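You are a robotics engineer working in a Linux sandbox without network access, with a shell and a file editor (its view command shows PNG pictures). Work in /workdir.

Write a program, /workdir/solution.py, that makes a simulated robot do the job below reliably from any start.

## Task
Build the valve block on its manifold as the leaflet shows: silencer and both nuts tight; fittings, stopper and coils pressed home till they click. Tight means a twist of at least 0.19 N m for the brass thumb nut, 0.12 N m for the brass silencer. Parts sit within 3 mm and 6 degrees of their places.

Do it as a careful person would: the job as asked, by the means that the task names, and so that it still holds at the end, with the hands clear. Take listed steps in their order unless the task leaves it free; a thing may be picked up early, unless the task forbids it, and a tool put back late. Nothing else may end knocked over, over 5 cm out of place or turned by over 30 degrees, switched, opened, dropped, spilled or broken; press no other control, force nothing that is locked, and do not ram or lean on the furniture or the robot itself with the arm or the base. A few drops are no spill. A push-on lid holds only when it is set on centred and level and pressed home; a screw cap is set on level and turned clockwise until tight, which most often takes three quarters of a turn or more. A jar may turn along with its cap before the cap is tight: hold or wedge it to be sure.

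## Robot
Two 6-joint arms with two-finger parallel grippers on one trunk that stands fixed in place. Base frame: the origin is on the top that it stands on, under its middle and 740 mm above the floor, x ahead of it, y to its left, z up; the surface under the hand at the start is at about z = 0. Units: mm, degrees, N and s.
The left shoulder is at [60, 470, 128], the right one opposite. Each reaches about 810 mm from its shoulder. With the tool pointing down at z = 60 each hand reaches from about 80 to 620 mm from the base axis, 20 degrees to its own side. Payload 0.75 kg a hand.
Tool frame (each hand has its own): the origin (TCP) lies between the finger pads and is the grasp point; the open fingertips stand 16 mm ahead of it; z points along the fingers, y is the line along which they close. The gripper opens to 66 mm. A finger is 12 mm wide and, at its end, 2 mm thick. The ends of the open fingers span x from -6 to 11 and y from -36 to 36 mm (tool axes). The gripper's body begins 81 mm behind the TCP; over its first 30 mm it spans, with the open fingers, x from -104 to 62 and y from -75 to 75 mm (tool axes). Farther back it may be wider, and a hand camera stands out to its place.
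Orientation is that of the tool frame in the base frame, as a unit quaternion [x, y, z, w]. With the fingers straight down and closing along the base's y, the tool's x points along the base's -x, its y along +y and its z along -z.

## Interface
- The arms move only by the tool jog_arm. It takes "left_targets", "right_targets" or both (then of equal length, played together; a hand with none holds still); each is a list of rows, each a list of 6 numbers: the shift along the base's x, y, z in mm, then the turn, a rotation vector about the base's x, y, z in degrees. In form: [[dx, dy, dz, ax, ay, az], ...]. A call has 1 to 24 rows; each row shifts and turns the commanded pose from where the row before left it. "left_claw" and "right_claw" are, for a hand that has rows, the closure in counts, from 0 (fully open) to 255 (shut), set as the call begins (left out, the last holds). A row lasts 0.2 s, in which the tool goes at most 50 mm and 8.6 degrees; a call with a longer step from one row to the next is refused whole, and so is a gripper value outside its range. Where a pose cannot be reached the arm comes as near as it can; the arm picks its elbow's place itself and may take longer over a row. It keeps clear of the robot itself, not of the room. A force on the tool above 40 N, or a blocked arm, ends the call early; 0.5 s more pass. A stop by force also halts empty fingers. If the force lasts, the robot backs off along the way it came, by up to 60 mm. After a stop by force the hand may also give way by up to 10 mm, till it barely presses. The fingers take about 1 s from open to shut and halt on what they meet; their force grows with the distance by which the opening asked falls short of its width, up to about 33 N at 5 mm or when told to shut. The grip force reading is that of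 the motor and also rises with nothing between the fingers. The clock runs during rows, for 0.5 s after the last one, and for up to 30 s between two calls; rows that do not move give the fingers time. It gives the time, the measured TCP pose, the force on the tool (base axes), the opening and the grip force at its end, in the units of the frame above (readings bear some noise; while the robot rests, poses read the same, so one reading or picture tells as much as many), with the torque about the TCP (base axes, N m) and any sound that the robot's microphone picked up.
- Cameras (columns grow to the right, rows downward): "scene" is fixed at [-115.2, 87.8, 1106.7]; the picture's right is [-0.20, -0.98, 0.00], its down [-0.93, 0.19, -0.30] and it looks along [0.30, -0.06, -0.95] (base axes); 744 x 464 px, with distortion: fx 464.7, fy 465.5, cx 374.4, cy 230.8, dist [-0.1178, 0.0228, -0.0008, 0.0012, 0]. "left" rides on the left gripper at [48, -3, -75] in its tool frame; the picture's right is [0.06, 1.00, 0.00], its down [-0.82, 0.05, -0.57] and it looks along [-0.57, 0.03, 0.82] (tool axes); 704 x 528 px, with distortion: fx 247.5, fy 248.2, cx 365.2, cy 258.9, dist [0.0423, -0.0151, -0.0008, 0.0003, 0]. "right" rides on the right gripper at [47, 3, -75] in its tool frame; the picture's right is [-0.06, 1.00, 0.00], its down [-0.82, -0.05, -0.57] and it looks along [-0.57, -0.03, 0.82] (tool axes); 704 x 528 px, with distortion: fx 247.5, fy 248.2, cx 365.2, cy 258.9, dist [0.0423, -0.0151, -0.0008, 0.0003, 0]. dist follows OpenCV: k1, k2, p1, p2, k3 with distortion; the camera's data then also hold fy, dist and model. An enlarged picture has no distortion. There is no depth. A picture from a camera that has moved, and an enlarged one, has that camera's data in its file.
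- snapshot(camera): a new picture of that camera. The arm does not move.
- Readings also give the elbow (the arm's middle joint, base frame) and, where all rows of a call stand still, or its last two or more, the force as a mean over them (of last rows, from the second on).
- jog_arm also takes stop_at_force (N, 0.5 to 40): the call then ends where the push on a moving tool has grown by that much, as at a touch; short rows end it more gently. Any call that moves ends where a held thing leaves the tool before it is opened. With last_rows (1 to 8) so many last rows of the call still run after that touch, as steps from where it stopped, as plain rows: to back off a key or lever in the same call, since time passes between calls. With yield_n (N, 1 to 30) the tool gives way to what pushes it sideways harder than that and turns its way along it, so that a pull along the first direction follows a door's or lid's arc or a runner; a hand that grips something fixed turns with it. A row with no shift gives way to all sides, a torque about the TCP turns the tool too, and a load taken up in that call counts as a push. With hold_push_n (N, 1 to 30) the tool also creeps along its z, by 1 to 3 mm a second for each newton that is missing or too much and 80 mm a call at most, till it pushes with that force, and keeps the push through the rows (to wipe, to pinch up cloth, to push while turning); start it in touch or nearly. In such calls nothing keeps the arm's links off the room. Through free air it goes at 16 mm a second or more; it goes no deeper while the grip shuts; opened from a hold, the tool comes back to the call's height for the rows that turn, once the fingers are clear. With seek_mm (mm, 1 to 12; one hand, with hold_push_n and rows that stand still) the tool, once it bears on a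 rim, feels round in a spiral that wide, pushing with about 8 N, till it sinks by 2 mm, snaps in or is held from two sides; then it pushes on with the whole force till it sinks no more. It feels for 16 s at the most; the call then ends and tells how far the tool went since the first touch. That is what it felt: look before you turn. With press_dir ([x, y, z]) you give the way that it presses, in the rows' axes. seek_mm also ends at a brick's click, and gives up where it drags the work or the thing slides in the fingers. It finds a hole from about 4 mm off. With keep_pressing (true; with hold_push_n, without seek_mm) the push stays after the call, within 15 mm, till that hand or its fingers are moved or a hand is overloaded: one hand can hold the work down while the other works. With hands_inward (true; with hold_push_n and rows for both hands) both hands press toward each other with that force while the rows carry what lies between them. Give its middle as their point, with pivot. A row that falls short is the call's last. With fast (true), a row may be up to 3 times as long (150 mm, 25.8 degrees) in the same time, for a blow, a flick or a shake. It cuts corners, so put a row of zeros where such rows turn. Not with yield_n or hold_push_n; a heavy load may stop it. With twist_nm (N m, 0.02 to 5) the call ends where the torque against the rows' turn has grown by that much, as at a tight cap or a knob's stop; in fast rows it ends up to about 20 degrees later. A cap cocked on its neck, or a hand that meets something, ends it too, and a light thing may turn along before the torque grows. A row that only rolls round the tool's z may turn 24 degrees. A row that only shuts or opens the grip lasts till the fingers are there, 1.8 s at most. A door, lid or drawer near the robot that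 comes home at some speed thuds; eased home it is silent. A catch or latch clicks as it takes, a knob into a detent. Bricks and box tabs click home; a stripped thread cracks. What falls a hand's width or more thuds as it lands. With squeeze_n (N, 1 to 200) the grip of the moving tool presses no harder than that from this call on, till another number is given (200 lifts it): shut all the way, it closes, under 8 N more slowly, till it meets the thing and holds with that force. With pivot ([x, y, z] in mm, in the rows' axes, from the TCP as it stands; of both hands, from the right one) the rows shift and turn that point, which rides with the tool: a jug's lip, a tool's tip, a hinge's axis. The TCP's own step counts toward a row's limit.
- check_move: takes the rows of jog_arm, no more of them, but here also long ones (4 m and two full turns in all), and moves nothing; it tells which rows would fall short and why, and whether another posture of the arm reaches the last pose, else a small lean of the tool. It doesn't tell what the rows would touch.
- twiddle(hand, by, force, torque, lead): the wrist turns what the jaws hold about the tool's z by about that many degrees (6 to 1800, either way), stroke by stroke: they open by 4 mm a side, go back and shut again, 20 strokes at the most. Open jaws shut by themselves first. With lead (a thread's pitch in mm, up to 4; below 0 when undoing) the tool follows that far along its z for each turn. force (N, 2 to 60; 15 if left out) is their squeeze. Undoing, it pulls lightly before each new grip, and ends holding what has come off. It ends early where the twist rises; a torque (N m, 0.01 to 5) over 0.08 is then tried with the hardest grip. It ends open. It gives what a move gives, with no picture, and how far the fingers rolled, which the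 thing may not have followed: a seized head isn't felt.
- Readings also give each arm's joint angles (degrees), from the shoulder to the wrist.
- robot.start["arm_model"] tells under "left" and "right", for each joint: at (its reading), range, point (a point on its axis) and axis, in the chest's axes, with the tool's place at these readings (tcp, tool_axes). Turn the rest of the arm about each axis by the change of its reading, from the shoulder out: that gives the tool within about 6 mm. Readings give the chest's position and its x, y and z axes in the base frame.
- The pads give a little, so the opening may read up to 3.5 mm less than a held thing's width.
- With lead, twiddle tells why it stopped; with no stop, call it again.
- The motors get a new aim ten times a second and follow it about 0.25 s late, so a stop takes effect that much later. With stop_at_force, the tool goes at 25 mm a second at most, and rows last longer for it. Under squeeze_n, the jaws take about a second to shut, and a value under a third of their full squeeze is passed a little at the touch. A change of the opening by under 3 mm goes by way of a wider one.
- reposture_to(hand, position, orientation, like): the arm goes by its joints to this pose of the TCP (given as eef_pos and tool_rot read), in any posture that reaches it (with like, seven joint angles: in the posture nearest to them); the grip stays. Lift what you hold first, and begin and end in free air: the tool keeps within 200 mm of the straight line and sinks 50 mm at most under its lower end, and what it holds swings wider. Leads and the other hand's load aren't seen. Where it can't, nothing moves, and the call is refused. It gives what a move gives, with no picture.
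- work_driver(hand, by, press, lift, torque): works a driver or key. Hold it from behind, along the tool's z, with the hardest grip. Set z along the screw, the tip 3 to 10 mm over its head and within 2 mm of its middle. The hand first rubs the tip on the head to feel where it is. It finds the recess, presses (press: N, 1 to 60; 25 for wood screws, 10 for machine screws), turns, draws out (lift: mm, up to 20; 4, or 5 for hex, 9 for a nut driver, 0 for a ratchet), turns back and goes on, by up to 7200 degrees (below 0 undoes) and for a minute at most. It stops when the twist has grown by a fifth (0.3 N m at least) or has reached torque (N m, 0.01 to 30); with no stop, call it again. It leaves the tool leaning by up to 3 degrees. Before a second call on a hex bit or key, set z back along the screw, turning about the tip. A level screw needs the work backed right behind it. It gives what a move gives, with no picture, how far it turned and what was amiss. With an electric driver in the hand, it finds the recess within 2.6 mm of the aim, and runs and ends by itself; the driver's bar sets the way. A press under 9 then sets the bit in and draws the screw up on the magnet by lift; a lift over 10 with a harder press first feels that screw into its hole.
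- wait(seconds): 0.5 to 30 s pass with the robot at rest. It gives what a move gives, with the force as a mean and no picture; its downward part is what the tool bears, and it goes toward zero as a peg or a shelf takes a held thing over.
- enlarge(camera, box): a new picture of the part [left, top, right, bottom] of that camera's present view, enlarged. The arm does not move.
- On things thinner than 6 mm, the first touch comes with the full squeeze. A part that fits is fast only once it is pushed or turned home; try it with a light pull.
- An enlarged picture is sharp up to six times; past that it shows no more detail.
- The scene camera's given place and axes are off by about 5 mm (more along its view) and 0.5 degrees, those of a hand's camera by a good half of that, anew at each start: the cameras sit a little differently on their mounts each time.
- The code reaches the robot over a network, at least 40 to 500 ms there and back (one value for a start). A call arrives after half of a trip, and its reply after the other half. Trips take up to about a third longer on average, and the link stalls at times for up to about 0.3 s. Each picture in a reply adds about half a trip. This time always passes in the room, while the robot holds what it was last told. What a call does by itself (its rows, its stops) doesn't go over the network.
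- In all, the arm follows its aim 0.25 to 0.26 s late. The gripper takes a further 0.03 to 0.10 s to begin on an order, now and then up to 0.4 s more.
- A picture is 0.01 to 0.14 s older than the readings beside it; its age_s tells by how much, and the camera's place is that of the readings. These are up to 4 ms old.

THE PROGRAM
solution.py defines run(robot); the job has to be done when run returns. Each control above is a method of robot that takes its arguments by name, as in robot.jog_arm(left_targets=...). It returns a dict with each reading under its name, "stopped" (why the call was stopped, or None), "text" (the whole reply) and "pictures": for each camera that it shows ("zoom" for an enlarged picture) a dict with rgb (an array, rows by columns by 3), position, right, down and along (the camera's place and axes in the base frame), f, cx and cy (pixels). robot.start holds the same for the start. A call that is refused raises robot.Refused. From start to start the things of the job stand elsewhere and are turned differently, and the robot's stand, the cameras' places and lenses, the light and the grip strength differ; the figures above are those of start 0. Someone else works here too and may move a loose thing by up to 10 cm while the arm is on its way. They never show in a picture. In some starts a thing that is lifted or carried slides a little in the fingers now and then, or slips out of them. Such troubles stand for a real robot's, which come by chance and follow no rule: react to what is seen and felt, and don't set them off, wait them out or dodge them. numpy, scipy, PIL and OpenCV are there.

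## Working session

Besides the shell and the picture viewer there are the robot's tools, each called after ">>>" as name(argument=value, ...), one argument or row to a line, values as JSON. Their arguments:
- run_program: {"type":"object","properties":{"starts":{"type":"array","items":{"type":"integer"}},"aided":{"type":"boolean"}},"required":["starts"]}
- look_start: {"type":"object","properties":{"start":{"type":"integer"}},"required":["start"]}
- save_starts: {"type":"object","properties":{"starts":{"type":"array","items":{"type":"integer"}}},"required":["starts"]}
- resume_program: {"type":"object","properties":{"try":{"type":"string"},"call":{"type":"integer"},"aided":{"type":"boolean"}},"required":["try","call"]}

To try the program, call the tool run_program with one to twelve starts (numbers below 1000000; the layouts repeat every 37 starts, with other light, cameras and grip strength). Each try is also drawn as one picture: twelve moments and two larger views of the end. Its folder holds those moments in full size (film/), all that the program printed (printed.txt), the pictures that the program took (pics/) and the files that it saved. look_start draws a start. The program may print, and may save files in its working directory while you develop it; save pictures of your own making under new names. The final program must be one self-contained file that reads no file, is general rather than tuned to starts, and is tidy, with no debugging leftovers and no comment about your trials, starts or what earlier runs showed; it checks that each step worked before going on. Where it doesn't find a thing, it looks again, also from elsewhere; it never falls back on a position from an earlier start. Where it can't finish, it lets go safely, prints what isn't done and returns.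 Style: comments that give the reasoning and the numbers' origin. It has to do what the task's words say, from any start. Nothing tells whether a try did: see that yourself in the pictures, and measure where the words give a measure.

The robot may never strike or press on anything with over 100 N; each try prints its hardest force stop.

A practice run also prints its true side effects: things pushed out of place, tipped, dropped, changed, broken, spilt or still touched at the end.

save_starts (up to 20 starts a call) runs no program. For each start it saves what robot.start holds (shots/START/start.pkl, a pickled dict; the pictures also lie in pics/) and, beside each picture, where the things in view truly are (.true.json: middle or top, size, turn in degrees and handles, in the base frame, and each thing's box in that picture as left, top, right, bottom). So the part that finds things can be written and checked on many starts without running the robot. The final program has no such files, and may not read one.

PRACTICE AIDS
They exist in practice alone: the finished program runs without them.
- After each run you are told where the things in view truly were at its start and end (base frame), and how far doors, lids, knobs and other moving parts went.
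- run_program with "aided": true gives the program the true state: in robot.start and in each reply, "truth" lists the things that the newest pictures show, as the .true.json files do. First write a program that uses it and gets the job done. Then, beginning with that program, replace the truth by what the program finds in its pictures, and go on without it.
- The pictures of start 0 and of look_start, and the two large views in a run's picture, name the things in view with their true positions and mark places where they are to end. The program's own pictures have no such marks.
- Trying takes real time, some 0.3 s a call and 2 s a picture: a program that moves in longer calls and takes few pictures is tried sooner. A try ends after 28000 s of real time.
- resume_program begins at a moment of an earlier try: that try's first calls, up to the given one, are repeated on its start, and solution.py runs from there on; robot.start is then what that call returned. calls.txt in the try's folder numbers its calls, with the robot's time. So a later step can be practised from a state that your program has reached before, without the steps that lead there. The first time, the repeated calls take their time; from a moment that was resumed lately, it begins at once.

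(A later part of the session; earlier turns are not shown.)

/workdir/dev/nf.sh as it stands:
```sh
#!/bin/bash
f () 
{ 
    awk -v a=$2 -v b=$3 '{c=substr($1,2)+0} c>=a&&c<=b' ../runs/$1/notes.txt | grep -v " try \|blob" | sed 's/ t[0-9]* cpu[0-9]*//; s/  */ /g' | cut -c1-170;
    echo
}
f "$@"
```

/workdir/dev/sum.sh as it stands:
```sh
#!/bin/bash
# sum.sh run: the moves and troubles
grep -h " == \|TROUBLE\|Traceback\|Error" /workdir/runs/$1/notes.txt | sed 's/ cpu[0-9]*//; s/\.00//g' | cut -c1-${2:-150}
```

>>> run_program(
  starts=[16,12,21,22,23,24,25,26,27,28,29,30],
)

```text
start 16: the program ran to its end; ended at 1470 s after 1031 calls; force stops 0; side effects: none; picture: runs/027_start16/film.png
truly, at the start (base frame, mm): orange seal plate middle [300.0, 423.0, 4.0], turned -140.0 degrees; orange seal plate middle [434.0, 108.0, 4.0], turned 43.0 degrees; orange seal plate middle [458.0, 431.0, 4.0], turned 159.0 degrees; orange seal plate middle [421.0, 183.0, 4.0], turned -69.0 degrees; blue valve middle [101.0, 35.0, 23.0], turned 15.0 degrees; green valve middle [449.0, -4.0, 23.0], turned -52.0 degrees; yellow valve middle [447.0, 283.0, 23.0], turned 118.0 degrees; white blanking block middle [66.0, 336.0, 14.0], turned 19.0 degrees; clamping strap middle [159.0, 251.0, 5.0], turned 9.0 degrees; black coil middle [149.0, -31.0, 13.0], turned -19.0 degrees; black coil middle [456.0, -274.0, 13.0], turned 14.0 degrees; black coil middle [419.0, -357.0, 13.0], turned 160.0 degrees; brass thumb nut middle [373.0, 133.0, 9.0], turned 177.0 degrees; brass thumb nut middle [156.0, -310.0, 9.0], turned -112.0 degrees; blue air fitting middle [296.0, -230.0, 16.0], turned -57.0 degrees; blue air fitting middle [395.0, -220.0, 16.0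], turned 28.0 degrees
truly, at the end (base frame, mm): orange seal plate middle [311.0, 1.0, 30.0], turned -90.0 degrees; orange seal plate middle [311.0, 43.0, 30.0], turned -90.0 degrees; orange seal plate middle [311.0, -83.0, 30.0], turned 90.0 degrees; orange seal plate middle [311.0, -41.0, 30.0], turned -89.0 degrees; blue valve middle [311.0, 43.0, 57.0], turned -90.0 degrees; green valve middle [311.0, 1.0, 57.0], turned -90.0 degrees; yellow valve middle [311.0, -41.0, 57.0], turned -90.0 degrees; white blanking block middle [311.0, -83.0, 48.0], turned 91.0 degrees; clamping strap middle [298.0, -20.0, 67.0], turned -90.0 degrees; black coil middle [327.0, 43.0, 75.0], turned 69.0 degrees; black coil middle [327.0, -41.0, 75.0], turned -64.0 degrees; black coil middle [327.0, 1.0, 75.0], turned 140.0 degrees; brass thumb nut middle [299.0, 80.0, 81.0], turned 142.0 degrees; brass thumb nut middle [299.0, -120.0, 81.0], turned -143.0 degrees; blue air fitting middle [263.0, 1.0, 32.0], turned -33.0 degrees; blue air fitting middle [263.0, 43.0, 32.0], turned 55.0 degrees
The valve block is built.

start 12: the program ran to its end; ended at 1509 s after 1115 calls; force stops 0; side effects: none; picture: runs/027_start12/film.png
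truly, at the start (base frame, mm): orange seal plate middle [337.0, 32.0, 4.0], turned 153.0 degrees; orange seal plate middle [234.0, 458.0, 4.0], turned -98.0 degrees; orange seal plate middle [268.0, 274.0, 4.0], turned -111.0 degrees; orange seal plate middle [68.0, 80.0, 4.0], turned -139.0 degrees; blue valve middle [179.0, 276.0, 23.0], turned 29.0 degrees; green valve middle [12.0, 274.0, 23.0], turned -150.0 degrees; yellow valve middle [181.0, 378.0, 23.0], turned -116.0 degrees; white blanking block middle [94.0, -39.0, 14.0], turned -45.0 degrees; clamping strap middle [358.0, 243.0, 5.0], turned -91.0 degrees; black coil middle [303.0, -173.0, 13.0], turned -166.0 degrees; black coil middle [108.0, -150.0, 13.0], turned -3.0 degrees; black coil middle [241.0, -308.0, 13.0], turned 129.0 degrees; brass thumb nut middle [415.0, -3.0, 9.0], turned 127.0 degrees; brass thumb nut middle [9.0, -246.0, 9.0], turned 102.0 degrees; blue air fitting middle [315.0, -438.0, 16.0], turned 42.0 degrees; blue air fitting middle [174.0, -425.0, 16.0], turned 172.0 degrees
truly, at the end (base frame, mm): orange seal plate middle [261.0, -41.0, 30.0], turned -89.0 degrees; orange seal plate middle [261.0, 1.0, 30.0], turned -90.0 degrees; orange seal plate middle [261.0, 43.0, 30.0], turned -90.0 degrees; orange seal plate middle [261.0, -83.0, 30.0], turned -89.0 degrees; blue valve middle [261.0, 43.0, 57.0], turned -90.0 degrees; green valve middle [261.0, 1.0, 57.0], turned -91.0 degrees; yellow valve middle [261.0, -41.0, 57.0], turned -90.0 degrees; white blanking block middle [261.0, -83.0, 48.0], turned 90.0 degrees; clamping strap middle [248.0, -19.0, 67.0], turned -90.0 degrees; black coil middle [277.0, -41.0, 75.0], turned 88.0 degrees; black coil middle [277.0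, 1.0, 75.0], turned -78.0 degrees; black coil middle [277.0, 43.0, 75.0], turned -118.0 degrees; brass thumb nut middle [249.0, 80.0, 81.0], turned -115.0 degrees; brass thumb nut middle [249.0, -120.0, 81.0], turned 28.0 degrees; blue air fitting middle [213.0, 1.0, 32.0], turned 116.0 degrees; blue air fitting middle [213.0, -41.0, 32.0], turned -173.0 degrees
The valve block is built.

start 21: the program ran to its end; ended at 1775 s after 976 calls; force stops 0; side effects: none; picture: runs/027_start21/film.png
truly, at the start (base frame, mm): orange seal plate middle [366.0, 524.0, 4.0], turned 134.0 degrees; orange seal plate middle [453.0, 185.0, 4.0], turned -115.0 degrees; orange seal plate middle [158.0, 313.0, 4.0], turned 71.0 degrees; orange seal plate middle [178.0, 382.0, 4.0], turned -122.0 degrees; blue valve middle [233.0, 86.0, 23.0], turned -137.0 degrees; green valve middle [367.0, 268.0, 23.0], turned 178.0 degrees; yellow valve middle [226.0, 198.0, 23.0], turned -112.0 degrees; white blanking block middle [345.0, 342.0, 14.0], turned 76.0 degrees; clamping strap middle [432.0, 364.0, 5.0], turned 87.0 degrees; black coil middle [440.0, 43.0, 13.0], turned 175.0 degrees; black coil middle [238.0, -30.0, 13.0], turned -171.0 degrees; black coil middle [414.0, -164.0, 13.0], turned -58.0 degrees; brass thumb nut middle [454.0, -12.0, 9.0], turned -113.0 degrees; brass thumb nut middle [469.0, -172.0, 9.0], turned -5.0 degrees; blue air fitting middle [428.0, 126.0, 16.0], turned 123.0 degrees; blue air fitting middle [337.0, -192.0, 16.0], turned 150.0 degrees
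truly, at the end (base frame, mm): orange seal plate middle [361.0, 143.0, 30.0], turned 90.0 degrees; orange seal plate middle [361.0, 59.0, 30.0], turned -90.0 degrees; orange seal plate middle [361.0, 101.0, 30.0], turned 90.0 degrees; orange seal plate middle [361.0, 17.0, 30.0], turned -90.0 degrees; blue valve middle [361.0, 143.0, 57.0], turned -90.0 degrees; green valve middle [361.0, 101.0, 57.0], turned -90.0 degrees; yellow valve middle [361.0, 59.0, 57.0], turned -89.0 degrees; white blanking block middle [361.0, 17.0, 48.0], turned 90.0 degrees; clamping strap middle [349.0, 80.0, 67.0], turned 90.0 degrees; black coil middle [377.0, 101.0, 75.0], turned -170.0 degrees; black coil middle [377.0, 143.0, 75.0], turned -112.0 degrees; black coil middle [377.0, 59.0, 75.0], turned 46.0 degrees; brass thumb nut middle [349.0, 180.0, 81.0], turned -155.0 degrees; brass thumb nut middle [349.0, -20.0, 81.0], turned -44.0 degrees; blue air fitting middle [313.0, 143.0, 32.0], turned 80.0 degrees; blue air fitting middle [313.0, 59.0, 32.0], turned -177.0 degrees
The valve block is built.

start 22: the program ran to its end; ended at 1996 s after 1159 calls; force stops 0; side effects: none; picture: runs/027_start22/film.png
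truly, at the start (base frame, mm): orange seal plate middle [112.0, 282.0, 4.0], turned 95.0 degrees; orange seal plate middle [213.0, 125.0, 4.0], turned 92.0 degrees; orange seal plate middle [268.0, 342.0, 4.0], turned -55.0 degrees; orange seal plate middle [232.0, 219.0, 4.0], turned -108.0 degrees; blue valve middle [468.0, 159.0, 23.0], turned 9.0 degrees; green valve middle [344.0, 272.0, 23.0], turned -102.0 degrees; yellow valve middle [318.0, 476.0, 23.0], turned -88.0 degrees; white blanking block middle [383.0, 546.0, 14.0], turned 95.0 degrees; clamping strap middle [442.0, 420.0, 5.0], turned -90.0 degrees; black coil middle [138.0, -258.0, 13.0], turned -172.0 degrees; black coil middle [175.0, -5.0, 13.0], turned 21.0 degrees; black coil middle [330.0, -119.0, 13.0], turned -101.0 degrees; brass thumb nut middle [320.0, -350.0, 9.0], turned -28.0 degrees; brass thumb nut middle [393.0, -87.0, 9.0], turned -18.0 degrees; blue air fitting middle [441.0, -52.0, 16.0], turned -131.0 degrees; blue air fitting middle [473.0, -189.0, 16.0], turned -34.0 degrees
truly, at the end (base frame, mm): orange seal plate middle [361.0, 17.0, 30.0], turned 89.0 degrees; orange seal plate middle [361.0, 101.0, 30.0], turned 89.0 degrees; orange seal plate middle [361.0, 59.0, 30.0], turned -90.0 degrees; orange seal plate middle [361.0, 144.0, 30.0], turned -90.0 degrees; blue valve middle [361.0, 144.0, 57.0], turned -90.0 degrees; green valve middle [360.0, 102.0, 57.0], turned -90.0 degrees; yellow valve middle [361.0, 60.0, 57.0], turned -90.0 degrees; white blanking block middle [361.0, 18.0, 48.0], turned 90.0 degrees; clamping strap middle [349.0, 81.0, 67.0], turned -90.0 degrees; black coil middle [377.0, 60.0, 75.0], turned -98.0 degrees; black coil middle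 [377.0, 144.0, 75.0], turned 156.0 degrees; black coil middle [376.0, 102.0, 75.0], turned 17.0 degrees; brass thumb nut middle [349.0, -20.0, 81.0], turned -85.0 degrees; brass thumb nut middle [349.0, 180.0, 81.0], turned -38.0 degrees; blue air fitting middle [313.0, 143.0, 32.0], turned -66.0 degrees; blue air fitting middle [313.0, 101.0, 32.0], turned -6.0 degrees
The valve block is built.

start 23: the program ran to its end; ended at 2943 s after 2107 calls; force stops 0; side effects: valve nut1 on the floor; picture: runs/027_start23/film.png
truly, at the start (base frame, mm): orange seal plate middle [239.0, 512.0, 4.0], turned -176.0 degrees; orange seal plate middle [411.0, 375.0, 4.0], turned 177.0 degrees; orange seal plate middle [188.0, 153.0, 4.0], turned 116.0 degrees; orange seal plate middle [265.0, 212.0, 4.0], turned -16.0 degrees; blue valve middle [34.0, 278.0, 23.0], turned -23.0 degrees; green valve middle [440.0, 3.0, 23.0], turned -61.0 degrees; yellow valve middle [399.0, 468.0, 23.0], turned 148.0 degrees; white blanking block middle [403.0, 116.0, 14.0], turned -135.0 degrees; clamping strap middle [386.0, 290.0, 5.0], turned 176.0 degrees; black coil middle [418.0, -90.0, 13.0], turned -150.0 degrees; black coil middle [217.0, -64.0, 13.0], turned -180.0 degrees; black coil middle [341.0, -178.0, 13.0], turned 15.0 degrees; brass thumb nut middle [126.0, -174.0, 9.0], turned 38.0 degrees; brass thumb nut middle [398.0, -161.0, 9.0], turned 167.0 degrees; blue air fitting middle [33.0, -325.0, 16.0], turned 57.0 degrees; blue air fitting middle [376.0, -84.0, 16.0], turned 24.0 degrees
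truly, at the end (base frame, mm): orange seal plate middle [311.0, -33.0, 30.0], turned 90.0 degrees; orange seal plate middle [311.0, 93.0, 30.0], turned -90.0 degrees; blue valve middle [311.0, 93.0, 57.0], turned -90.0 degrees; green valve middle [311.0, 51.0, 57.0], turned -90.0 degrees; yellow valve middle [311.0, 9.0, 57.0], turned -91.0 degrees; white blanking block middle [311.0, -33.0, 48.0], turned 90.0 degrees; clamping strap middle [299.0, 31.0, 67.0], turned 90.0 degrees; black coil middle [418.0, -90.0, 13.0], turned -150.0 degrees; black coil middle [217.0, -64.0, 13.0], turned -180.0 degrees; black coil middle [341.0, -178.0, 13.0], turned 15.0 degrees; brass thumb nut middle [299.0, 130.0, 81.0], turned 33.0 degrees; brass thumb nut middle [-471.0, 110.0, -727.0], turned 1.0 degrees; blue air fitting middle [263.0, 9.0, 32.0], turned 27.0 degrees; blue air fitting middle [263.0, 51.0, 32.0], turned 94.0 degrees; blue air fitting middle [263.0, 93.0, 32.0], turned -63.0 degrees; red stopper middle [263.0, -33.0, 30.0], turned 158.0 degrees
Stopped: the right nut could not be fitted.
Not done: right nut, coil 1, coil 2, coil 3.

start 24: the program ran to its end; ended at 2004 s after 1181 calls; force stops 0; side effects: none; picture: runs/027_start24/film.png
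truly, at the start (base frame, mm): orange seal plate middle [254.0, 100.0, 4.0], turned 31.0 degrees; orange seal plate middle [356.0, 215.0, 4.0], turned 169.0 degrees; orange seal plate middle [330.0, 364.0, 4.0], turned -108.0 degrees; orange seal plate middle [234.0, 459.0, 4.0], turned 108.0 degrees; blue valve middle [418.0, 149.0, 23.0], turned -4.0 degrees; green valve middle [507.0, 110.0, 23.0], turned 34.0 degrees; yellow valve middle [475.0, 421.0, 23.0], turned 82.0 degrees; white blanking block middle [143.0, 71.0, 14.0], turned -111.0 degrees; clamping strap middle [495.0, 275.0, 5.0], turned -96.0 degrees; black coil middle [472.0, -444.0, 13.0], turned -52.0 degrees; black coil middle [361.0, -276.0, 13.0], turned -106.0 degrees; brass thumb nut middle [470.0, -223.0, 9.0], turned -104.0 degrees; brass thumb nut middle [332.0, -213.0, 9.0], turned -125.0 degrees; blue air fitting middle [475.0, -117.0, 16.0], turned 139.0 degrees; blue air fitting middle [410.0, -249.0, 16.0], turned -37.0 degrees; blue air fitting middle [455.0, -288.0, 16.0], turned 175.0 degrees
truly, at the end (base frame, mm): orange seal plate middle [361.0, 1.0, 30.0], turned 90.0 degrees; orange seal plate middle [361.0, 43.0, 30.0], turned -90.0 degrees; orange seal plate middle [361.0, -83.0, 30.0], turned -90.0 degrees; blue valve middle [361.0, 43.0, 57.0], turned -90.0 degrees; green valve middle [361.0, 1.0, 57.0], turned -90.0 degrees; yellow valve middle [361.0, -41.0, 57.0], turned -90.0 degrees; white blanking block middle [361.0, -83.0, 48.0], turned -90.0 degrees; clamping strap middle [348.0, -19.0, 67.0], turned -90.0 degrees; black coil middle [377.0, 43.0, 75.0], turned 104.0 degrees; black coil middle [377.0, 1.0, 75.0], turned -52.0 degrees; black coil middle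 [377.0, -41.0, 75.0], turned -136.0 degrees; brass thumb nut middle [349.0, -120.0, 81.0], turned -119.0 degrees; blue air fitting middle [313.0, -41.0, 32.0], turned 156.0 degrees; brass silencer middle [313.0, 82.0, 40.0], turned 103.0 degrees; fitting holder middle [280.0, -295.0, 8.0], turned -90.0 degrees
The valve block is built.

start 25: the program ran to its end; ended at 1711 s after 1052 calls; force stops 0; side effects: none; picture: runs/027_start25/film.png
truly, at the start (base frame, mm): orange seal plate middle [261.0, 264.0, 4.0], turned 70.0 degrees; orange seal plate middle [258.0, 20.0, 4.0], turned -117.0 degrees; orange seal plate middle [211.0, 97.0, 4.0], turned -175.0 degrees; orange seal plate middle [289.0, 101.0, 4.0], turned -86.0 degrees; blue valve middle [226.0, -110.0, 23.0], turned 92.0 degrees; green valve middle [118.0, 71.0, 23.0], turned -74.0 degrees; yellow valve middle [135.0, -63.0, 23.0], turned -67.0 degrees; white blanking block middle [93.0, 204.0, 14.0], turned 156.0 degrees; clamping strap middle [415.0, 159.0, 5.0], turned 129.0 degrees; black coil middle [350.0, -322.0, 13.0], turned -53.0 degrees; black coil middle [475.0, -106.0, 13.0], turned 139.0 degrees; black coil middle [122.0, -258.0, 13.0], turned 178.0 degrees; brass thumb nut middle [233.0, -226.0, 9.0], turned -85.0 degrees; brass thumb nut middle [461.0, -25.0, 9.0], turned 101.0 degrees; blue air fitting middle [479.0, -223.0, 16.0], turned -68.0 degrees; blue air fitting middle [325.0, -506.0, 16.0], turned 93.0 degrees
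truly, at the end (base frame, mm): orange seal plate middle [361.0, -141.0, 30.0], turned -90.0 degrees; orange seal plate middle [361.0, -99.0, 30.0], turned 90.0 degrees; orange seal plate middle [361.0, -57.0, 30.0], turned -90.0 degrees; orange seal plate middle [362.0, -183.0, 30.0], turned 91.0 degrees; blue valve middle [361.0, -57.0, 57.0], turned -91.0 degrees; green valve middle [361.0, -99.0, 57.0], turned -90.0 degrees; yellow valve middle [361.0, -141.0, 57.0], turned -90.0 degrees; white blanking block middle [361.0, -183.0, 48.0], turned -90.0 degrees; clamping strap middle [348.0, -121.0, 67.0], turned 90.0 degrees; black coil middle [377.0, -99.0, 75.0], turned -98.0 degrees; black coil middle [377.0, -141.0, 75.0], turned 95.0 degrees; black coil middle [377.0, -57.0, 75.0], turned -91.0 degrees; brass thumb nut middle [349.0, -20.0, 81.0], turned -129.0 degrees; brass thumb nut middle [349.0, -220.0, 81.0], turned 67.0 degrees; blue air fitting middle [313.0, -99.0, 32.0], turned -66.0 degrees; blue air fitting middle [313.0, -141.0, 32.0], turned 160.0 degrees
The valve block is built.

start 26: the program ran to its end; ended at 1712 s after 1021 calls; force stops 0; side effects: none; picture: runs/027_start26/film.png
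truly, at the start (base frame, mm): orange seal plate middle [411.0, 187.0, 4.0], turned 99.0 degrees; orange seal plate middle [435.0, 286.0, 4.0], turned 29.0 degrees; orange seal plate middle [100.0, 175.0, 4.0], turned 17.0 degrees; orange seal plate middle [160.0, 258.0, 4.0], turned -169.0 degrees; blue valve middle [269.0, 205.0, 23.0], turned 22.0 degrees; green valve middle [378.0, 358.0, 23.0], turned -85.0 degrees; yellow valve middle [247.0, 308.0, 23.0], turned 108.0 degrees; white blanking block middle [120.0, 73.0, 14.0], turned -65.0 degrees; clamping strap middle [474.0, 438.0, 5.0], turned -20.0 degrees; black coil middle [107.0, -188.0, 13.0], turned -155.0 degrees; black coil middle [318.0, -172.0, 13.0], turned -51.0 degrees; black coil middle [358.0, -82.0, 13.0], turned -139.0 degrees; brass thumb nut middle [378.0, -224.0, 9.0], turned 30.0 degrees; brass thumb nut middle [77.0, -325.0, 9.0], turned -62.0 degrees; blue air fitting middle [423.0, -163.0, 16.0], turned 27.0 degrees; blue air fitting middle [315.0, -124.0, 16.0], turned 63.0 degrees
truly, at the end (base frame, mm): orange seal plate middle [311.0, 9.0, 30.0], turned -90.0 degrees; orange seal plate middle [311.0, -33.0, 30.0], turned 90.0 degrees; orange seal plate middle [311.0, 93.0, 30.0], turned 90.0 degrees; orange seal plate middle [311.0, 51.0, 30.0], turned -90.0 degrees; blue valve middle [311.0, 93.0, 57.0], turned -90.0 degrees; green valve middle [311.0, 51.0, 57.0], turned -90.0 degrees; yellow valve middle [311.0, 10.0, 57.0], turned -90.0 degrees; white blanking block middle [311.0, -33.0, 48.0], turned -90.0 degrees; clamping strap middle [299.0, 31.0, 67.0], turned -90.0 degrees; black coil middle [327.0, 93.0, 75.0], turned -93.0 degrees; black coil middle [327.0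, 51.0, 75.0], turned -80.0 degrees; black coil middle [327.0, 10.0, 75.0], turned 73.0 degrees; brass thumb nut middle [299.0, 130.0, 81.0], turned 69.0 degrees; brass thumb nut middle [299.0, -70.0, 81.0], turned -123.0 degrees; blue air fitting middle [263.0, 93.0, 32.0], turned 52.0 degrees; blue air fitting middle [263.0, 9.0, 32.0], turned 107.0 degrees
The valve block is built.

start 27: the program ran to its end; ended at 1542 s after 1077 calls; force stops 0; side effects: none; picture: runs/027_start27/film.png
truly, at the start (base frame, mm): orange seal plate middle [398.0, 219.0, 4.0], turned -12.0 degrees; orange seal plate middle [232.0, 171.0, 4.0], turned 118.0 degrees; orange seal plate middle [244.0, 370.0, 4.0], turned -82.0 degrees; orange seal plate middle [111.0, 36.0, 4.0], turned -90.0 degrees; blue valve middle [83.0, 326.0, 23.0], turned 53.0 degrees; green valve middle [223.0, -87.0, 23.0], turned 80.0 degrees; yellow valve middle [373.0, 340.0, 23.0], turned 94.0 degrees; white blanking block middle [457.0, -27.0, 14.0], turned -5.0 degrees; clamping strap middle [521.0, 390.0, 5.0], turned 57.0 degrees; black coil middle [119.0, -147.0, 13.0], turned 12.0 degrees; black coil middle [111.0, -295.0, 13.0], turned 49.0 degrees; black coil middle [505.0, -322.0, 13.0], turned -164.0 degrees; brass thumb nut middle [359.0, -193.0, 9.0], turned 69.0 degrees; brass thumb nut middle [452.0, -158.0, 9.0], turned -114.0 degrees; blue air fitting middle [341.0, -396.0, 16.0], turned -97.0 degrees; blue air fitting middle [450.0, 32.0, 16.0], turned -106.0 degrees
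truly, at the end (base frame, mm): orange seal plate middle [361.0, 1.0, 30.0], turned 90.0 degrees; orange seal plate middle [361.0, -83.0, 30.0], turned -90.0 degrees; orange seal plate middle [361.0, 43.0, 30.0], turned -89.0 degrees; blue valve middle [361.0, 43.0, 57.0], turned -90.0 degrees; green valve middle [361.0, 1.0, 57.0], turned -90.0 degrees; yellow valve middle [361.0, -41.0, 57.0], turned -90.0 degrees; white blanking block middle [361.0, -83.0, 48.0], turned 90.0 degrees; clamping strap middle [349.0, -19.0, 67.0], turned -90.0 degrees; black coil middle [377.0, 44.0, 75.0], turned -63.0 degrees; black coil middle [377.0, 1.0, 75.0], turned -26.0 degrees; black coil middle [377.0, -41.0, 75.0], turned -135.0 degrees; brass thumb nut middle [349.0, 80.0, 81.0], turned 81.0 degrees; brass thumb nut middle [349.0, -120.0, 81.0], turned -166.0 degrees; blue air fitting middle [313.0, 43.0, 32.0], turned -37.0 degrees; blue air fitting middle [313.0, -41.0, 32.0], turned -141.0 degrees; blue air fitting middle [313.0, 1.0, 32.0], turned 119.0 degrees
The valve block is built.

start 28: the program ran to its end; ended at 1620 s after 1176 calls; force stops 0; side effects: none; picture: runs/027_start28/film.png
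truly, at the start (base frame, mm): orange seal plate middle [504.0, 298.0, 4.0], turned 169.0 degrees; orange seal plate middle [137.0, 54.0, 4.0], turned 49.0 degrees; orange seal plate middle [332.0, 202.0, 4.0], turned 155.0 degrees; orange seal plate middle [74.0, 280.0, 4.0], turned -22.0 degrees; blue valve middle [239.0, 249.0, 23.0], turned -102.0 degrees; green valve middle [280.0, 332.0, 23.0], turned 81.0 degrees; yellow valve middle [116.0, 144.0, 23.0], turned -21.0 degrees; white blanking block middle [433.0, -33.0, 14.0], turned 106.0 degrees; clamping strap middle [417.0, 287.0, 5.0], turned -90.0 degrees; black coil middle [140.0, -264.0, 13.0], turned 9.0 degrees; black coil middle [402.0, -114.0, 13.0], turned 91.0 degrees; black coil middle [342.0, -267.0, 13.0], turned -174.0 degrees; brass thumb nut middle [295.0, -351.0, 9.0], turned -119.0 degrees; blue air fitting middle [290.0, -417.0, 16.0], turned -169.0 degrees; blue air fitting middle [386.0, -160.0, 16.0], turned -46.0 degrees; blue air fitting middle [238.0, -398.0, 16.0], turned -38.0 degrees
truly, at the end (base frame, mm): orange seal plate middle [311.0, -33.0, 30.0], turned 90.0 degrees; orange seal plate middle [310.0, 51.0, 30.0], turned 90.0 degrees; orange seal plate middle [311.0, 9.0, 30.0], turned -90.0 degrees; orange seal plate middle [311.0, 93.0, 30.0], turned 90.0 degrees; blue valve middle [311.0, 93.0, 57.0], turned -89.0 degrees; green valve middle [311.0, 51.0, 57.0], turned -91.0 degrees; yellow valve middle [311.0, 9.0, 57.0], turned -91.0 degrees; white blanking block middle [311.0, -33.0, 48.0], turned 90.0 degrees; clamping strap middle [299.0, 31.0, 67.0], turned -90.0 degrees; black coil middle [327.0, 9.0, 75.0], turned -31.0 degrees; black coil middle [327.0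, 51.0, 75.0], turned 57.0 degrees; black coil middle [327.0, 93.0, 75.0], turned -67.0 degrees; brass thumb nut middle [299.0, 130.0, 81.0], turned -45.0 degrees; brass thumb nut middle [299.0, -70.0, 81.0], turned -117.0 degrees; blue air fitting middle [263.0, 51.0, 32.0], turned -161.0 degrees; blue air fitting middle [263.0, 93.0, 32.0], turned -31.0 degrees
The valve block is built.

start 29: the program ran to its end; ended at 1821 s after 1056 calls; force stops 0; side effects: none; picture: runs/027_start29/film.png
truly, at the start (base frame, mm): orange seal plate middle [241.0, 246.0, 4.0], turned 158.0 degrees; orange seal plate middle [108.0, 5.0, 4.0], turned 4.0 degrees; orange seal plate middle [353.0, 241.0, 4.0], turned -60.0 degrees; orange seal plate middle [198.0, -148.0, 4.0], turned 155.0 degrees; blue valve middle [77.0, 136.0, 23.0], turned -157.0 degrees; green valve middle [445.0, -78.0, 23.0], turned -121.0 degrees; yellow valve middle [201.0, -13.0, 23.0], turned 31.0 degrees; white blanking block middle [333.0, 166.0, 14.0], turned -59.0 degrees; clamping strap middle [464.0, 186.0, 5.0], turned -112.0 degrees; black coil middle [515.0, -137.0, 13.0], turned -91.0 degrees; black coil middle [362.0, -549.0, 13.0], turned 0.0 degrees; black coil middle [534.0, -427.0, 13.0], turned -10.0 degrees; brass thumb nut middle [458.0, -141.0, 9.0], turned -26.0 degrees; brass thumb nut middle [401.0, -277.0, 9.0], turned -19.0 degrees; blue air fitting middle [400.0, -491.0, 16.0], turned 157.0 degrees; blue air fitting middle [375.0, -388.0, 16.0], turned 97.0 degrees
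truly, at the end (base frame, mm): orange seal plate middle [361.0, -99.0, 30.0], turned 90.0 degrees; orange seal plate middle [361.0, -183.0, 30.0], turned 90.0 degrees; orange seal plate middle [361.0, -141.0, 30.0], turned 90.0 degrees; orange seal plate middle [361.0, -57.0, 30.0], turned 90.0 degrees; blue valve middle [361.0, -57.0, 57.0], turned -91.0 degrees; green valve middle [361.0, -99.0, 57.0], turned -90.0 degrees; yellow valve middle [361.0, -141.0, 57.0], turned -90.0 degrees; white blanking block middle [361.0, -183.0, 48.0], turned -90.0 degrees; clamping strap middle [349.0, -119.0, 67.0], turned -90.0 degrees; black coil middle [377.0, -141.0, 75.0], turned 105.0 degrees; black coil middle [377.0, -99.0, 75.0], turned 15.0 degrees; black coil middle [377.0, -57.0, 75.0], turned 155.0 degrees; brass thumb nut middle [349.0, -220.0, 81.0], turned -58.0 degrees; brass thumb nut middle [349.0, -20.0, 81.0], turned -26.0 degrees; blue air fitting middle [313.0, -99.0, 32.0], turned -157.0 degrees; blue air fitting middle [313.0, -57.0, 32.0], turned 155.0 degrees
The valve block is built.

start 30: the program ran to its end; ended at 1480 s after 1010 calls; force stops 0; side effects: none; picture: runs/027_start30/film.png
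truly, at the start (base frame, mm): orange seal plate middle [137.0, 101.0, 4.0], turned -119.0 degrees; orange seal plate middle [355.0, -33.0, 4.0], turned -3.0 degrees; orange seal plate middle [262.0, 166.0, 4.0], turned -52.0 degrees; orange seal plate middle [96.0, 280.0, 4.0], turned -97.0 degrees; blue valve middle [188.0, 202.0, 23.0], turned 110.0 degrees; green valve middle [104.0, 160.0, 23.0], turned -73.0 degrees; yellow valve middle [-6.0, 122.0, 23.0], turned -17.0 degrees; white blanking block middle [529.0, 211.0, 14.0], turned -54.0 degrees; clamping strap middle [359.0, 243.0, 5.0], turned 101.0 degrees; black coil middle [184.0, -65.0, 13.0], turned 71.0 degrees; black coil middle [305.0, -189.0, 13.0], turned 175.0 degrees; brass thumb nut middle [4.0, -253.0, 9.0], turned 106.0 degrees; brass thumb nut middle [76.0, -325.0, 9.0], turned 80.0 degrees; blue air fitting middle [408.0, -103.0, 16.0], turned -101.0 degrees; blue air fitting middle [277.0, -386.0, 16.0], turned -84.0 degrees; blue air fitting middle [394.0, -264.0, 16.0], turned 102.0 degrees
truly, at the end (base frame, mm): orange seal plate middle [261.0, 43.0, 30.0], turned -90.0 degrees; orange seal plate middle [261.0, 1.0, 30.0], turned -90.0 degrees; orange seal plate middle [261.0, -41.0, 30.0], turned 90.0 degrees; orange seal plate middle [261.0, -83.0, 30.0], turned -90.0 degrees; blue valve middle [261.0, 43.0, 57.0], turned -90.0 degrees; green valve middle [261.0, 1.0, 57.0], turned -90.0 degrees; yellow valve middle [261.0, -41.0, 57.0], turned -90.0 degrees; white blanking block middle [261.0, -83.0, 48.0], turned -90.0 degrees; clamping strap middle [248.0, -19.0, 67.0], turned 90.0 degrees; black coil middle [277.0, -41.0, 75.0], turned 73.0 degrees; black coil middle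 [277.0, 1.0, 75.0], turned 85.0 degrees; black coil middle [277.0, 43.0, 75.0], turned 156.0 degrees; brass thumb nut middle [249.0, 80.0, 81.0], turned 25.0 degrees; brass thumb nut middle [249.0, -120.0, 81.0], turned -25.0 degrees; blue air fitting middle [213.0, -41.0, 32.0], turned -119.0 degrees; blue air fitting middle [213.0, 1.0, 32.0], turned -32.0 degrees
The valve block is built.
```

```bash
cd /workdir/dev; for s in 16 12 21 22 23 24 25 26 27 28 29 30; do echo "--- $s"; grep -h "TROUBLE\|Traceback\|Error" ../runs/027_start$s/notes.txt | sed 's/ cpu[0-9]*//' | cut -c1-140; done
```

```text
--- 16
c545 t764 TROUBLE the blanking block does not lie as it seemed to
--- 12
--- 21
--- 22
c578 t994 TROUBLE the blanking block is gone from its place
--- 23
c637 t948 TROUBLE the strap slipped out of the fingers
c710 t1065 TROUBLE the thumb nut slipped out of the fingers
c1012 t1565 TROUBLE no thumb nut was found
c1107 t1684 TROUBLE no thumb nut was found
c1216 t1828 TROUBLE no thumb nut was found
c1318 t1969 TROUBLE no thumb nut was found
c1409 t2101 TROUBLE no thumb nut was found
c1497 t2232 TROUBLE no thumb nut was found
c1582 t2379 TROUBLE no thumb nut was found
c1671 t2509 TROUBLE no thumb nut was found
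c1764 t2605 TROUBLE no thumb nut was found
c1876 t2715 TROUBLE no thumb nut was found
c1995 t2827 TROUBLE no thumb nut was found
c2104 t2933 TROUBLE no thumb nut was found
--- 24
c431 t717 TROUBLE the seal is gone from its place
--- 25
--- 26
c462 t786 TROUBLE the blue valve does not lie as it seemed to
--- 27
--- 28
c290 t391 TROUBLE the right arm is too short
--- 29
--- 30
```

```bash
cd /workdir/dev && ./sum.sh 027_start23 | tail -22; cat pic.py calls.py
```

```text
c581 t839 == yellow valve yellow valve @(400.2 470.2 -0.4 h-121 t0) left lean 0 w 22 cost 3.45 home
c607 t890 == blanking block blanking block @(407.0 119.5 -0.3 h136 t0) left lean 0 w 56 cost 6.86 home
c628 t930 == strap strap @(388.1 292.2 -0.8 h87 t0) left lean 0 w 18 cost 3.49 home
c637 t948 TROUBLE the strap slipped out of the fingers
c655 t967 == strap strap @(391.3 231.0 -0.7 h65 t0) left lean 0 w 18 cost 3.31 home
c680 t1006 == left nut thumb nut @(402.8 -157.4 -0.8 h-0 t0) right lean 0 w 26 cost 20.23 @(170.0 60.0 0.0 h75 t0)
c699 t1040 == left nut thumb nut @(170.7 59.2 0.0 h75 t0) left lean 0 w 26 cost 1.15 home
c710 t1065 TROUBLE the thumb nut slipped out of the fingers
c736 t1106 == left nut thumb nut @(130.4 -172.6 -0.3 h0 t0) right lean 0 w 26 cost 20.25 @(170.0 60.0 0.0 h75 t0)
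c775 t1168 == left nut thumb nut @(170.4 60.0 0.0 h75 t0) left lean 0 w 26 cost 1.15 home
c1012 t1565 TROUBLE no thumb nut was found
c1107 t1684 TROUBLE no thumb nut was found
c1216 t1828 TROUBLE no thumb nut was found
c1318 t1969 TROUBLE no thumb nut was found
c1409 t2101 TROUBLE no thumb nut was found
c1497 t2232 TROUBLE no thumb nut was found
c1582 t2379 TROUBLE no thumb nut was found
c1671 t2509 TROUBLE no thumb nut was found
c1764 t2605 TROUBLE no thumb nut was found
c1876 t2715 TROUBLE no thumb nut was found
c1995 t2827 TROUBLE no thumb nut was found
c2104 t2933 TROUBLE no thumb nut was found
# pic.py scale cols run:c,c,c run:c ...   pictures by call number (the last picture at or before it)
from draw import *
import sys
sc,cols=float(sys.argv[1]),int(sys.argv[2]);ims=[]
for spec in sys.argv[3:]:
    r,cs=spec.split(':');R=Run(r)
    for c in cs.split(','):
        if '-' in c: a,b=map(int,c.split('-'));js=[j for j,p in enumerate(R.pics) if a<=p[0]<=b]
        else: js=[max(j for j,p in enumerate(R.pics) if p[0]<=int(c))]
        for j in js:
            im=cv2.resize(R.view(j).rgb,None,fx=sc,fy=sc,interpolation=cv2.INTER_AREA);cv2.putText(im,'%s c%d'%(r[4:].replace('start','s'),R.pics[j][0]),(3,16),0,.55,(255,0,0),2);ims.append(im)
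save(grid(ims,cols))
# calls.py run a b: pose, twist and stops of calls
from draw import *
import sys
R=Run(sys.argv[1])
for i in range(int(sys.argv[2]),int(sys.argv[3])+1):
    n,k,r=R.log[i]
    if 'left_opening' not in r: print(i,n);continue
    h='left' if any(x.startswith('left') for x in k) else 'right' if any(x.startswith('right') for x in k) else h
    a=R.A[h];a.read(r);T=a.true_pose();rows=np.array(k.get(h+'_targets',[[0]*6]))
    print(i,n[:4],h[0],len(rows),rows.sum(0).round(1),'claw',k.get(h+'_claw'),'o',a.opening,carry(inv(R.M),T[:3,3]).round(1),'q5 %.0f'%a.q[5],'F',a.force,'tw %.2f'%-(a.torque@T[:3,2]),r.get('heard',''),(r['stopped'] or '')[:60])
```

```bash
cd /workdir/dev && ./nf.sh 027_start23 626 660; ./nf.sh 027_start23 696 740; python3 calls.py 027_start23 630 640;  python3 calls.py 027_start23 700 720; python3 pic.py 0.5 4 027_start23:700-736
```

```text
c628 sight 0.89 92 [ 0.06 -0.5 -0.17 0.18 0.1 0.04]
c628 height blanking block 0.81 408 0.00 [-0.4 -0.61 -0.12 -0.88 -0.01 -0.15]
c628 == strap strap @(388.1 292.2 -0.8 h87 t0) left lean 0.00 w 18 cost 3.49 home
c631 pinpoint strap 0.83 0.50 @(389.6 292.2 -2.1 h86 t0) [ 0.01 -1.53 -1.31 -0.05 -0. -0.14]
c634 gripped strap [-0.42 -0.46 -1.16] 17.70 26.00
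c637 TROUBLE the strap slipped out of the fingers
c655 == strap strap @(391.3 231.0 -0.7 h65 t0) left lean 0.00 w 18 cost 3.31 home
c658 pinpoint strap 0.89 0.47 @(392.3 231.1 -1.1 h65 t0) [ 0.47 -0.86 -0.42 -0. 0. -0. ]

c699 == left nut thumb nut @(170.7 59.2 0.0 h75 t0) left lean 0.00 w 26 cost 1.15 home
c704 pinpoint thumb nut 0.86 0.96 @(170.2 57.8 0.1 h75 t0) [-1.54 0.18 0.07 -0.14 0.08 0. ]
c707 gripped thumb nut [-0.53 0.58 -0.11] 24.70 25.80
c710 TROUBLE the thumb nut slipped out of the fingers
c736 == left nut thumb nut @(130.4 -172.6 -0.3 h0 t0) right lean 0.00 w 26 cost 20.25 @(170.0 60.0 0.0 h75 t0)
c739 pinpoint thumb nut 0.93 0.97 @(132.0 -171.9 0.4 h-0 t0) [ 1.55 0.7 0.61 -0.04 0.15 0. ]

630 snapshot
631 snapshot
632 jog_ l 5 [  1.7  -0.9 -38.5   0.    0.   -0.3] claw 124 o 34.1 [ 74.8 259.7   2.8] q5 -21 F [-4.7  2.  -1.2] tw 0.04  
633 jog_ l 6 [  0.3  -0.2 -11.2   0.    0.   -0. ] claw 124 o 34.1 [ 75.7 259.2  -8.9] q5 -21 F [-1.3  0.6  0.1] tw 0.06  
634 jog_ l 1 [0. 0. 0. 0. 0. 0.] claw 255 o 17.7 [ 76.7 259.3  -8.7] q5 -21 F [-0.4  0.2 -0.7] tw 0.01  
635 jog_ l 6 [ 1.1  0.1 46.6  0.2 -0.5 -0.2] claw 255 o 17.7 [ 75.5 261.6  32.4] q5 -21 F [-1.7  0.8 -5.2] tw -0.08  
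636 jog_ l 18 [ -90.6 -260.8   74.7    0.5   -0.5  -85.6] claw 255 o 0.0 [ 62.2 107.2 112.5] q5 9 F [ 8.1 -8.1  1.2] tw -0.09 thud stopped in row 10 (left hand): the held thing left the tool;
637 wait l 1 [0 0 0 0 0 0] claw None o 0.0 [ 62.  107.6 112.5] q5 9 F [ 8.2 -7.9  0.5] tw -0.03  
638 jog_ l 1 [0. 0. 0. 0. 0. 0.] claw 224 o 7.9 [ 62.5 108.8 112.7] q5 8 F [ 9.6 -7.6  2.2] tw -0.05  
639 jog_ l 6 [ 0.7  1.9 42.1  0.5  0.1  0.7] claw 224 o 7.9 [ 62.2 110.3 156.2] q5 8 F [-0.6  1.7 -2.7] tw -0.02  
640 jog_ l 1 [0. 0. 0. 0. 0. 0.] claw 0 o 66.0 [ 61.3 110.6 156.4] q5 8 F [-1.9  2.4 -3.5] tw 0.00  
700 jog_ r 14 [ 189.1 -210.9  135.9   -0.4    0.2  -30. ] claw 0 o 66.0 [  48.4 -178.6  179.3] q5 2 F [8.4 9.2 3. ] tw -0.04  
701 jog_ r 13 [ -47.6 -317.6   17.    -0.     0.4  -45. ] claw 0 o 66.0 [   1.4 -503.6  207.5] q5 1 F [1.6 0.2 2.4] tw -0.13  
702 jog_ l 24 [-153.3 -413.2 -159.6    0.2   -0.1  -75.4] claw 0 o 66.1 [-146.2   28.2   43.5] q5 3 F [-0.3 -0.1 -0.7] tw 0.07  
703 snapshot
704 enlarge
705 jog_ l 5 [ -0.1  -1.8 -35.7  -0.1  -0.1   0. ] claw 93 o 42.1 [-146.    29.5    8. ] q5 3 F [-1.3  4.4 -0.3] tw -0.01  
706 jog_ l 5 [  0.2  -1.  -10.4  -0.    0.   -0. ] claw 93 o 42.1 [-145.6   27.    -2.8] q5 3 F [ 0.  -2.7 -0.1] tw 0.05  
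707 jog_ l 1 [0. 0. 0. 0. 0. 0.] claw 255 o 24.7 [-145.5   27.9   -2.7] q5 3 F [-1.2 -0.3 -0.4] tw 0.02  
708 jog_ l 6 [ 0.6  1.9 45.3  0.2 -0.2  0.1] claw 255 o 24.7 [-145.4   30.2   39.1] q5 3 F [ 0.3  1.2 -1.8] tw -0.01  
709 jog_ l 11 [133.9  73.2  67.2  -0.4   0.5  30.7] claw 255 o 0.4 [ -9.8 100.9 126.1] q5 -7 F [ 0.   0.3 -3.7] tw 0.01  stopped in row 10 (left hand): the held thing left the tool;
710 wait l 1 [0 0 0 0 0 0] claw None o 0.4 [ -9.8 100.7 127.4] q5 -7 F [-0.1  1.  -4.5] tw 0.04 thud, thud, thud, thud 
711 jog_ l 1 [0. 0. 0. 0. 0. 0.] claw 223 o 7.9 [ -9.4 100.3 127.7] q5 -7 F [ 0.7 -3.  -2.5] tw 0.06  
712 jog_ l 6 [-0.3  1.9 40.3  0.4  0.3  0.3] claw 223 o 7.9 [ -8.9  99.7 173. ] q5 -7 F [ 2.3 -2.  -0.2] tw -0.00  
713 jog_ l 1 [0. 0. 0. 0. 0. 0.] claw 0 o 65.9 [ -8.9  99.8 173.2] q5 -7 F [ 0.  -0.5 -1.1] tw 0.02  
714 jog_ l 6 [28.2 38.3 57.5  3.3  3.3 -3.9] claw 0 o 65.9 [ 22.  138.7 232.6] q5 4 F [-4.   4.6 -3.7] tw 0.08  
715 snapshot
716 jog_ l 7 [-102.8   -3.1   -2.5    0.2    0.1  -13.2] claw 0 o 65.9 [-81.8 135.3 231.7] q5 4 F [ 0.3  0.2 -0.8] tw -0.03  
717 snapshot
718 enlarge
719 jog_ l 7 [ 74.9 -81.7   1.8  -8.6  -5.    3.4] claw 0 o 65.9 [ -7.1  51.7 229.5] q5 4 F [ 0.2  1.3 -2.2] tw 0.02  
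720 snapshot
```

View /tmp/m.png

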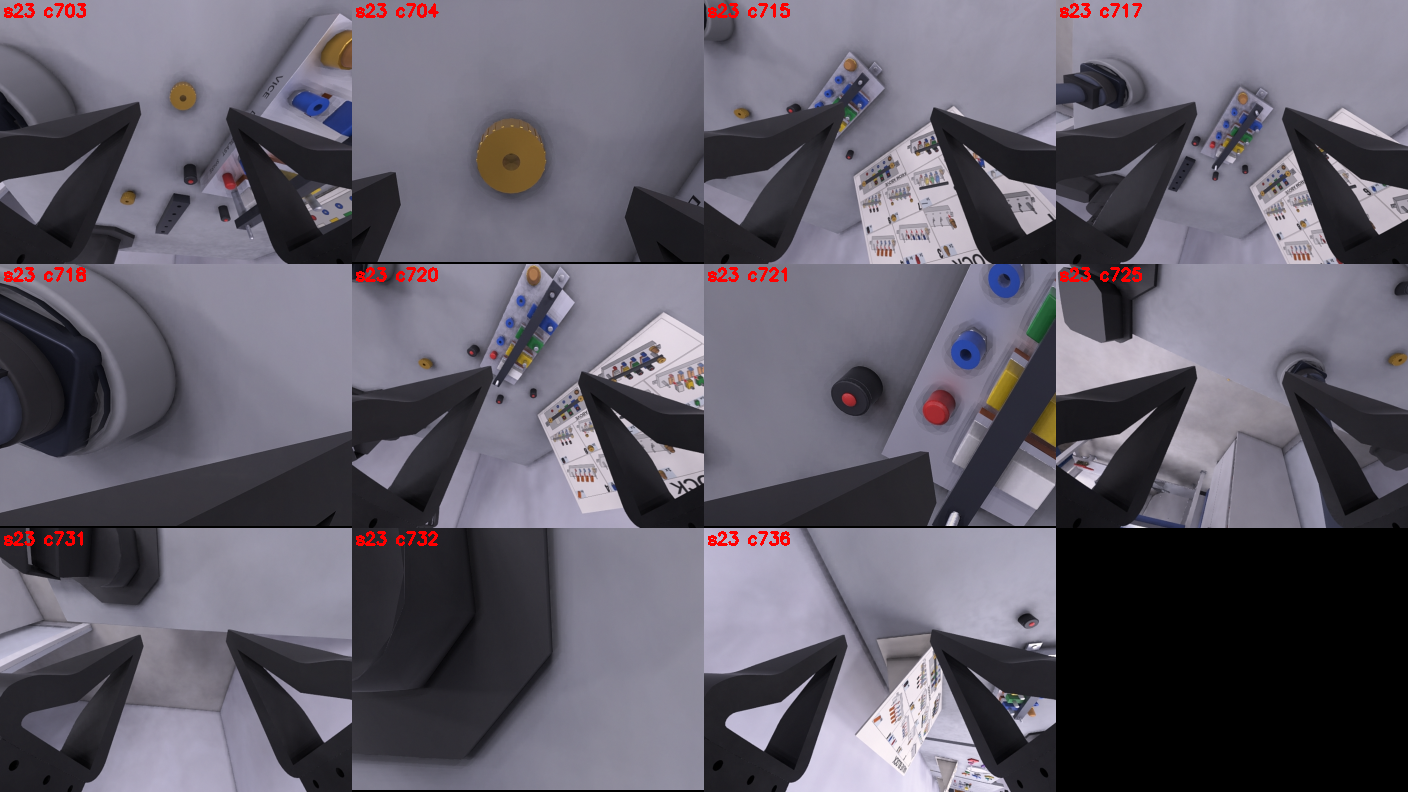

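```bash
cd /workdir/dev && cat felt.py | head -40; for r in ../runs/025_start* ../runs/027_start*; do g=$(grep -h " gripped" $r/notes.txt | awk '{print $NF}' | sort -n | awk '{a[NR]=$1} END{print a[1] "-" a[NR]}'); echo "$(basename $r) grip $g: $(grep -h ' twists' $r/notes.txt | sed 's/.*twists \([a-z]*\) \([0-9]*\).*\(\[[^][]*\]\) *$/\1 \2 \3/; s/  */ /g' | tr '\n' '|')"; done
```

```text
import sys,re,glob,collections,numpy as np
np.set_printoptions(suppress=True,precision=1,linewidth=200)
G=collections.defaultdict(list)
for pat in sys.argv[1:]:
  for f in sorted(glob.glob('/workdir/runs/%s*/notes.txt'%pat)):
    for l in open(f):
        m=re.search(r'== (.*?) @.*? (left|right) lean (\S+) w (\S+)',l)
        if m: name=re.sub(r' ?\d|left |right ','',m[1]).split();name=name[-1] if name[-1]!='block' else 'block';key=(name,float(m[4])>50);tag=f.split('/')[-2][9:]+m[2][0]+'%d'%float(m[3])
        m=re.search(r'felt (True|False) \[(.*?)\] tool \[(.*?)\] (\d+)',l)
        if m: G[key].append((tag,m[1]=='True',np.array(m[3].split(),float)[:2],int(m[4])))
for k,v in sorted(G.items()):
    ok=[x for x in v if x[1]];P=np.array([x[2] for x in ok]).reshape(-1,2)
    print(k,'ok',len(ok),'fail',len(v)-len(ok),'mean',P.mean(0) if len(P) else '','sd',P.std(0) if len(P) else '','strokes',[x[3] for x in ok][:40],'failed:',dict(collections.Counter(x[0] for x in v if not x[1])))
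025_start1 grip 19.40-20.80: left 48 [-0.21 0.21 0.24 0.31]|left 324 [0.29 0.28 0.28 0.23]|right 324 [0.24 0.21 0.18 0.2 0.21 0.21 0.19 0.21]|
025_start14 grip 32.70-33.50: left 48 [-0.13 0.35 0.32 0.35]|left 324 [0.59 0.3 0.39 0.37]|left 324 [0.6 0.4 0.36 0.25]|
025_start15 grip 32.40-33.50: left 48 [0.75 0.34 0.32 0.28]|left 324 [0.46 0.37 0.37 0.39]|right 324 [0.35 0.38 0.34 0.35]|
025_start16 grip 28.30-29.60: left 48 [-0.54 0.35 0.35 0.36]|
025_start17 grip 23.50-30.60: left 48 [-0.85 0.31 0.34 0.31]|left 324 [0.41 0.33 0.33 0.3 ]|left 324 [0.54 0.33 0.36 0.3 ]|
025_start19 grip 32.30-33.80: left 48 [-0.6 0.3 0.33 0.34]|left 324 [0.6 0.36 0.33 0.3 ]|right 324 [0.42 0.33 0.33 0.31]|
025_start2 grip 32.40-33.40: left 48 [0.57 0.41 0.36 0.37]|left 324 [0.5 0.39 0.35 0.37]|right 324 [0.12 0.26 0.34 0.38]|
025_start20 grip 23.70-24.70: left 48 [-0.12 0.26 0.31 0.26]|left 324 [0.41 0.26 0.25 0.28]|right 324 [0.03 0.19 0.24 0.31]|
025_start3 grip 32.10-33.60: left 48 [-0.03 0.24 0.28 0.29]|left 324 [0.32 0.31 0.34 0.4 ]|right 324 [0.57 0.29 0.26 0.25]|
025_start4 grip 19.50-20.50: left 48 [0.08 0.22 0.25 0.19]|left 324 [0.22 0.2 0.25 0.25 0.21 0.29]|right 324 [0.05 0.31 0.24 0.32]|
025_start6 grip 32.30-33.50: left 48 [-1. 0.32 0.36 0.31]|left 324 [0.22 0.32 0.38 0.38]|right 324 [0.35 0.31 0.28 0.29]|
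025_start8 grip 32.60-33.90: left 48 [-0.29 0.39 0.38 0.38]|left 324 [0.55 0.32 0.39 0.39]|right 324 [0.61 0.29 0.38 0.4 ]|
027_start12 grip 21.30-22.80: left 48 [0.15 0.25 0.24 0.26]|left 324 [0.49 0.26 0.34 0.28]|right 324 [0.55 0.18 0.17 0.15 0.22 0.18 0.2 0.21]|
027_start16 grip 28.40-29.60: left 48 [-0.24 0.27 0.33 0.32]|left 324 [0.7 0.3 0.31 0.36]|right 324 [0.85 0.36 0.38 0.32]|
027_start21 grip 32.00-33.50: left 48 [0.88 0.41 0.36 0.4 ]|left 324 [0.58 0.43 0.41 0.39]|right 324 [0.21 0.31 0.46 0.4 ]|
027_start22 grip 32.60-33.70: left 48 [1.86 0.12 0.13 0.11 0.13 0.13 0.11 0.11]|left 324 [0.17 0.36 0.38 0.4 ]|right 324 [0.5 0.38 0.39 0.39]|
027_start23 grip 25.30-26.50: left 52 [-0. 0.31 0.3 0.29]|left 324 [0.19 0.25 0.31 0.27]|
027_start24 grip 32.30-33.70: left 48 [-0.3 0.35 0.34 0.34]|left 324 [-0.45 0.34 0.39 0.39]|right 324 [-0.05 0.19 0.32 0.37]|
027_start25 grip 32.30-33.50: right 48 [0.24 0.26 0.24 0.21]|right 324 [-0. 0.26 0.32 0.34]|right 324 [0.46 0.24 0.23 0.21 0.21 0.22 0.32]|
027_start26 grip 32.40-33.50: left 48 [0.06 0.32 0.35 0.37]|left 324 [0.65 0.4 0.35 0.33]|right 324 [0.42 0.34 0.34 0.36]|
027_start27 grip 32.60-33.70: left 48 [-0.15 0.3 0.3 0.28]|left 324 [0.53 0.32 0.36 0.28]|right 324 [0.7 0.26 0.32 0.33]|
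027_start28 grip 26.70-27.70: left 48 [0.84 0.27 0.29 0.27]|left 324 [0.21 0.13 0.29 0.36]|right 324 [0.59 0.29 0.28 0.28]|
027_start29 grip 32.40-33.50: left 48 [0.92 0.33 0.34 0.37]|right 324 [0.02 0.35 0.37 0.33]|right 324 [0.75 0.38 0.37 0.35]|
027_start30 grip 32.40-33.50: left 48 [0.68 0.13 0.13 0.09 0.09 0.07 0.1 0.1 ]|left 324 [0.41 0.45 0.4 0.4 ]|right 324 [0.35 0.44 0.39 0.38]|
```

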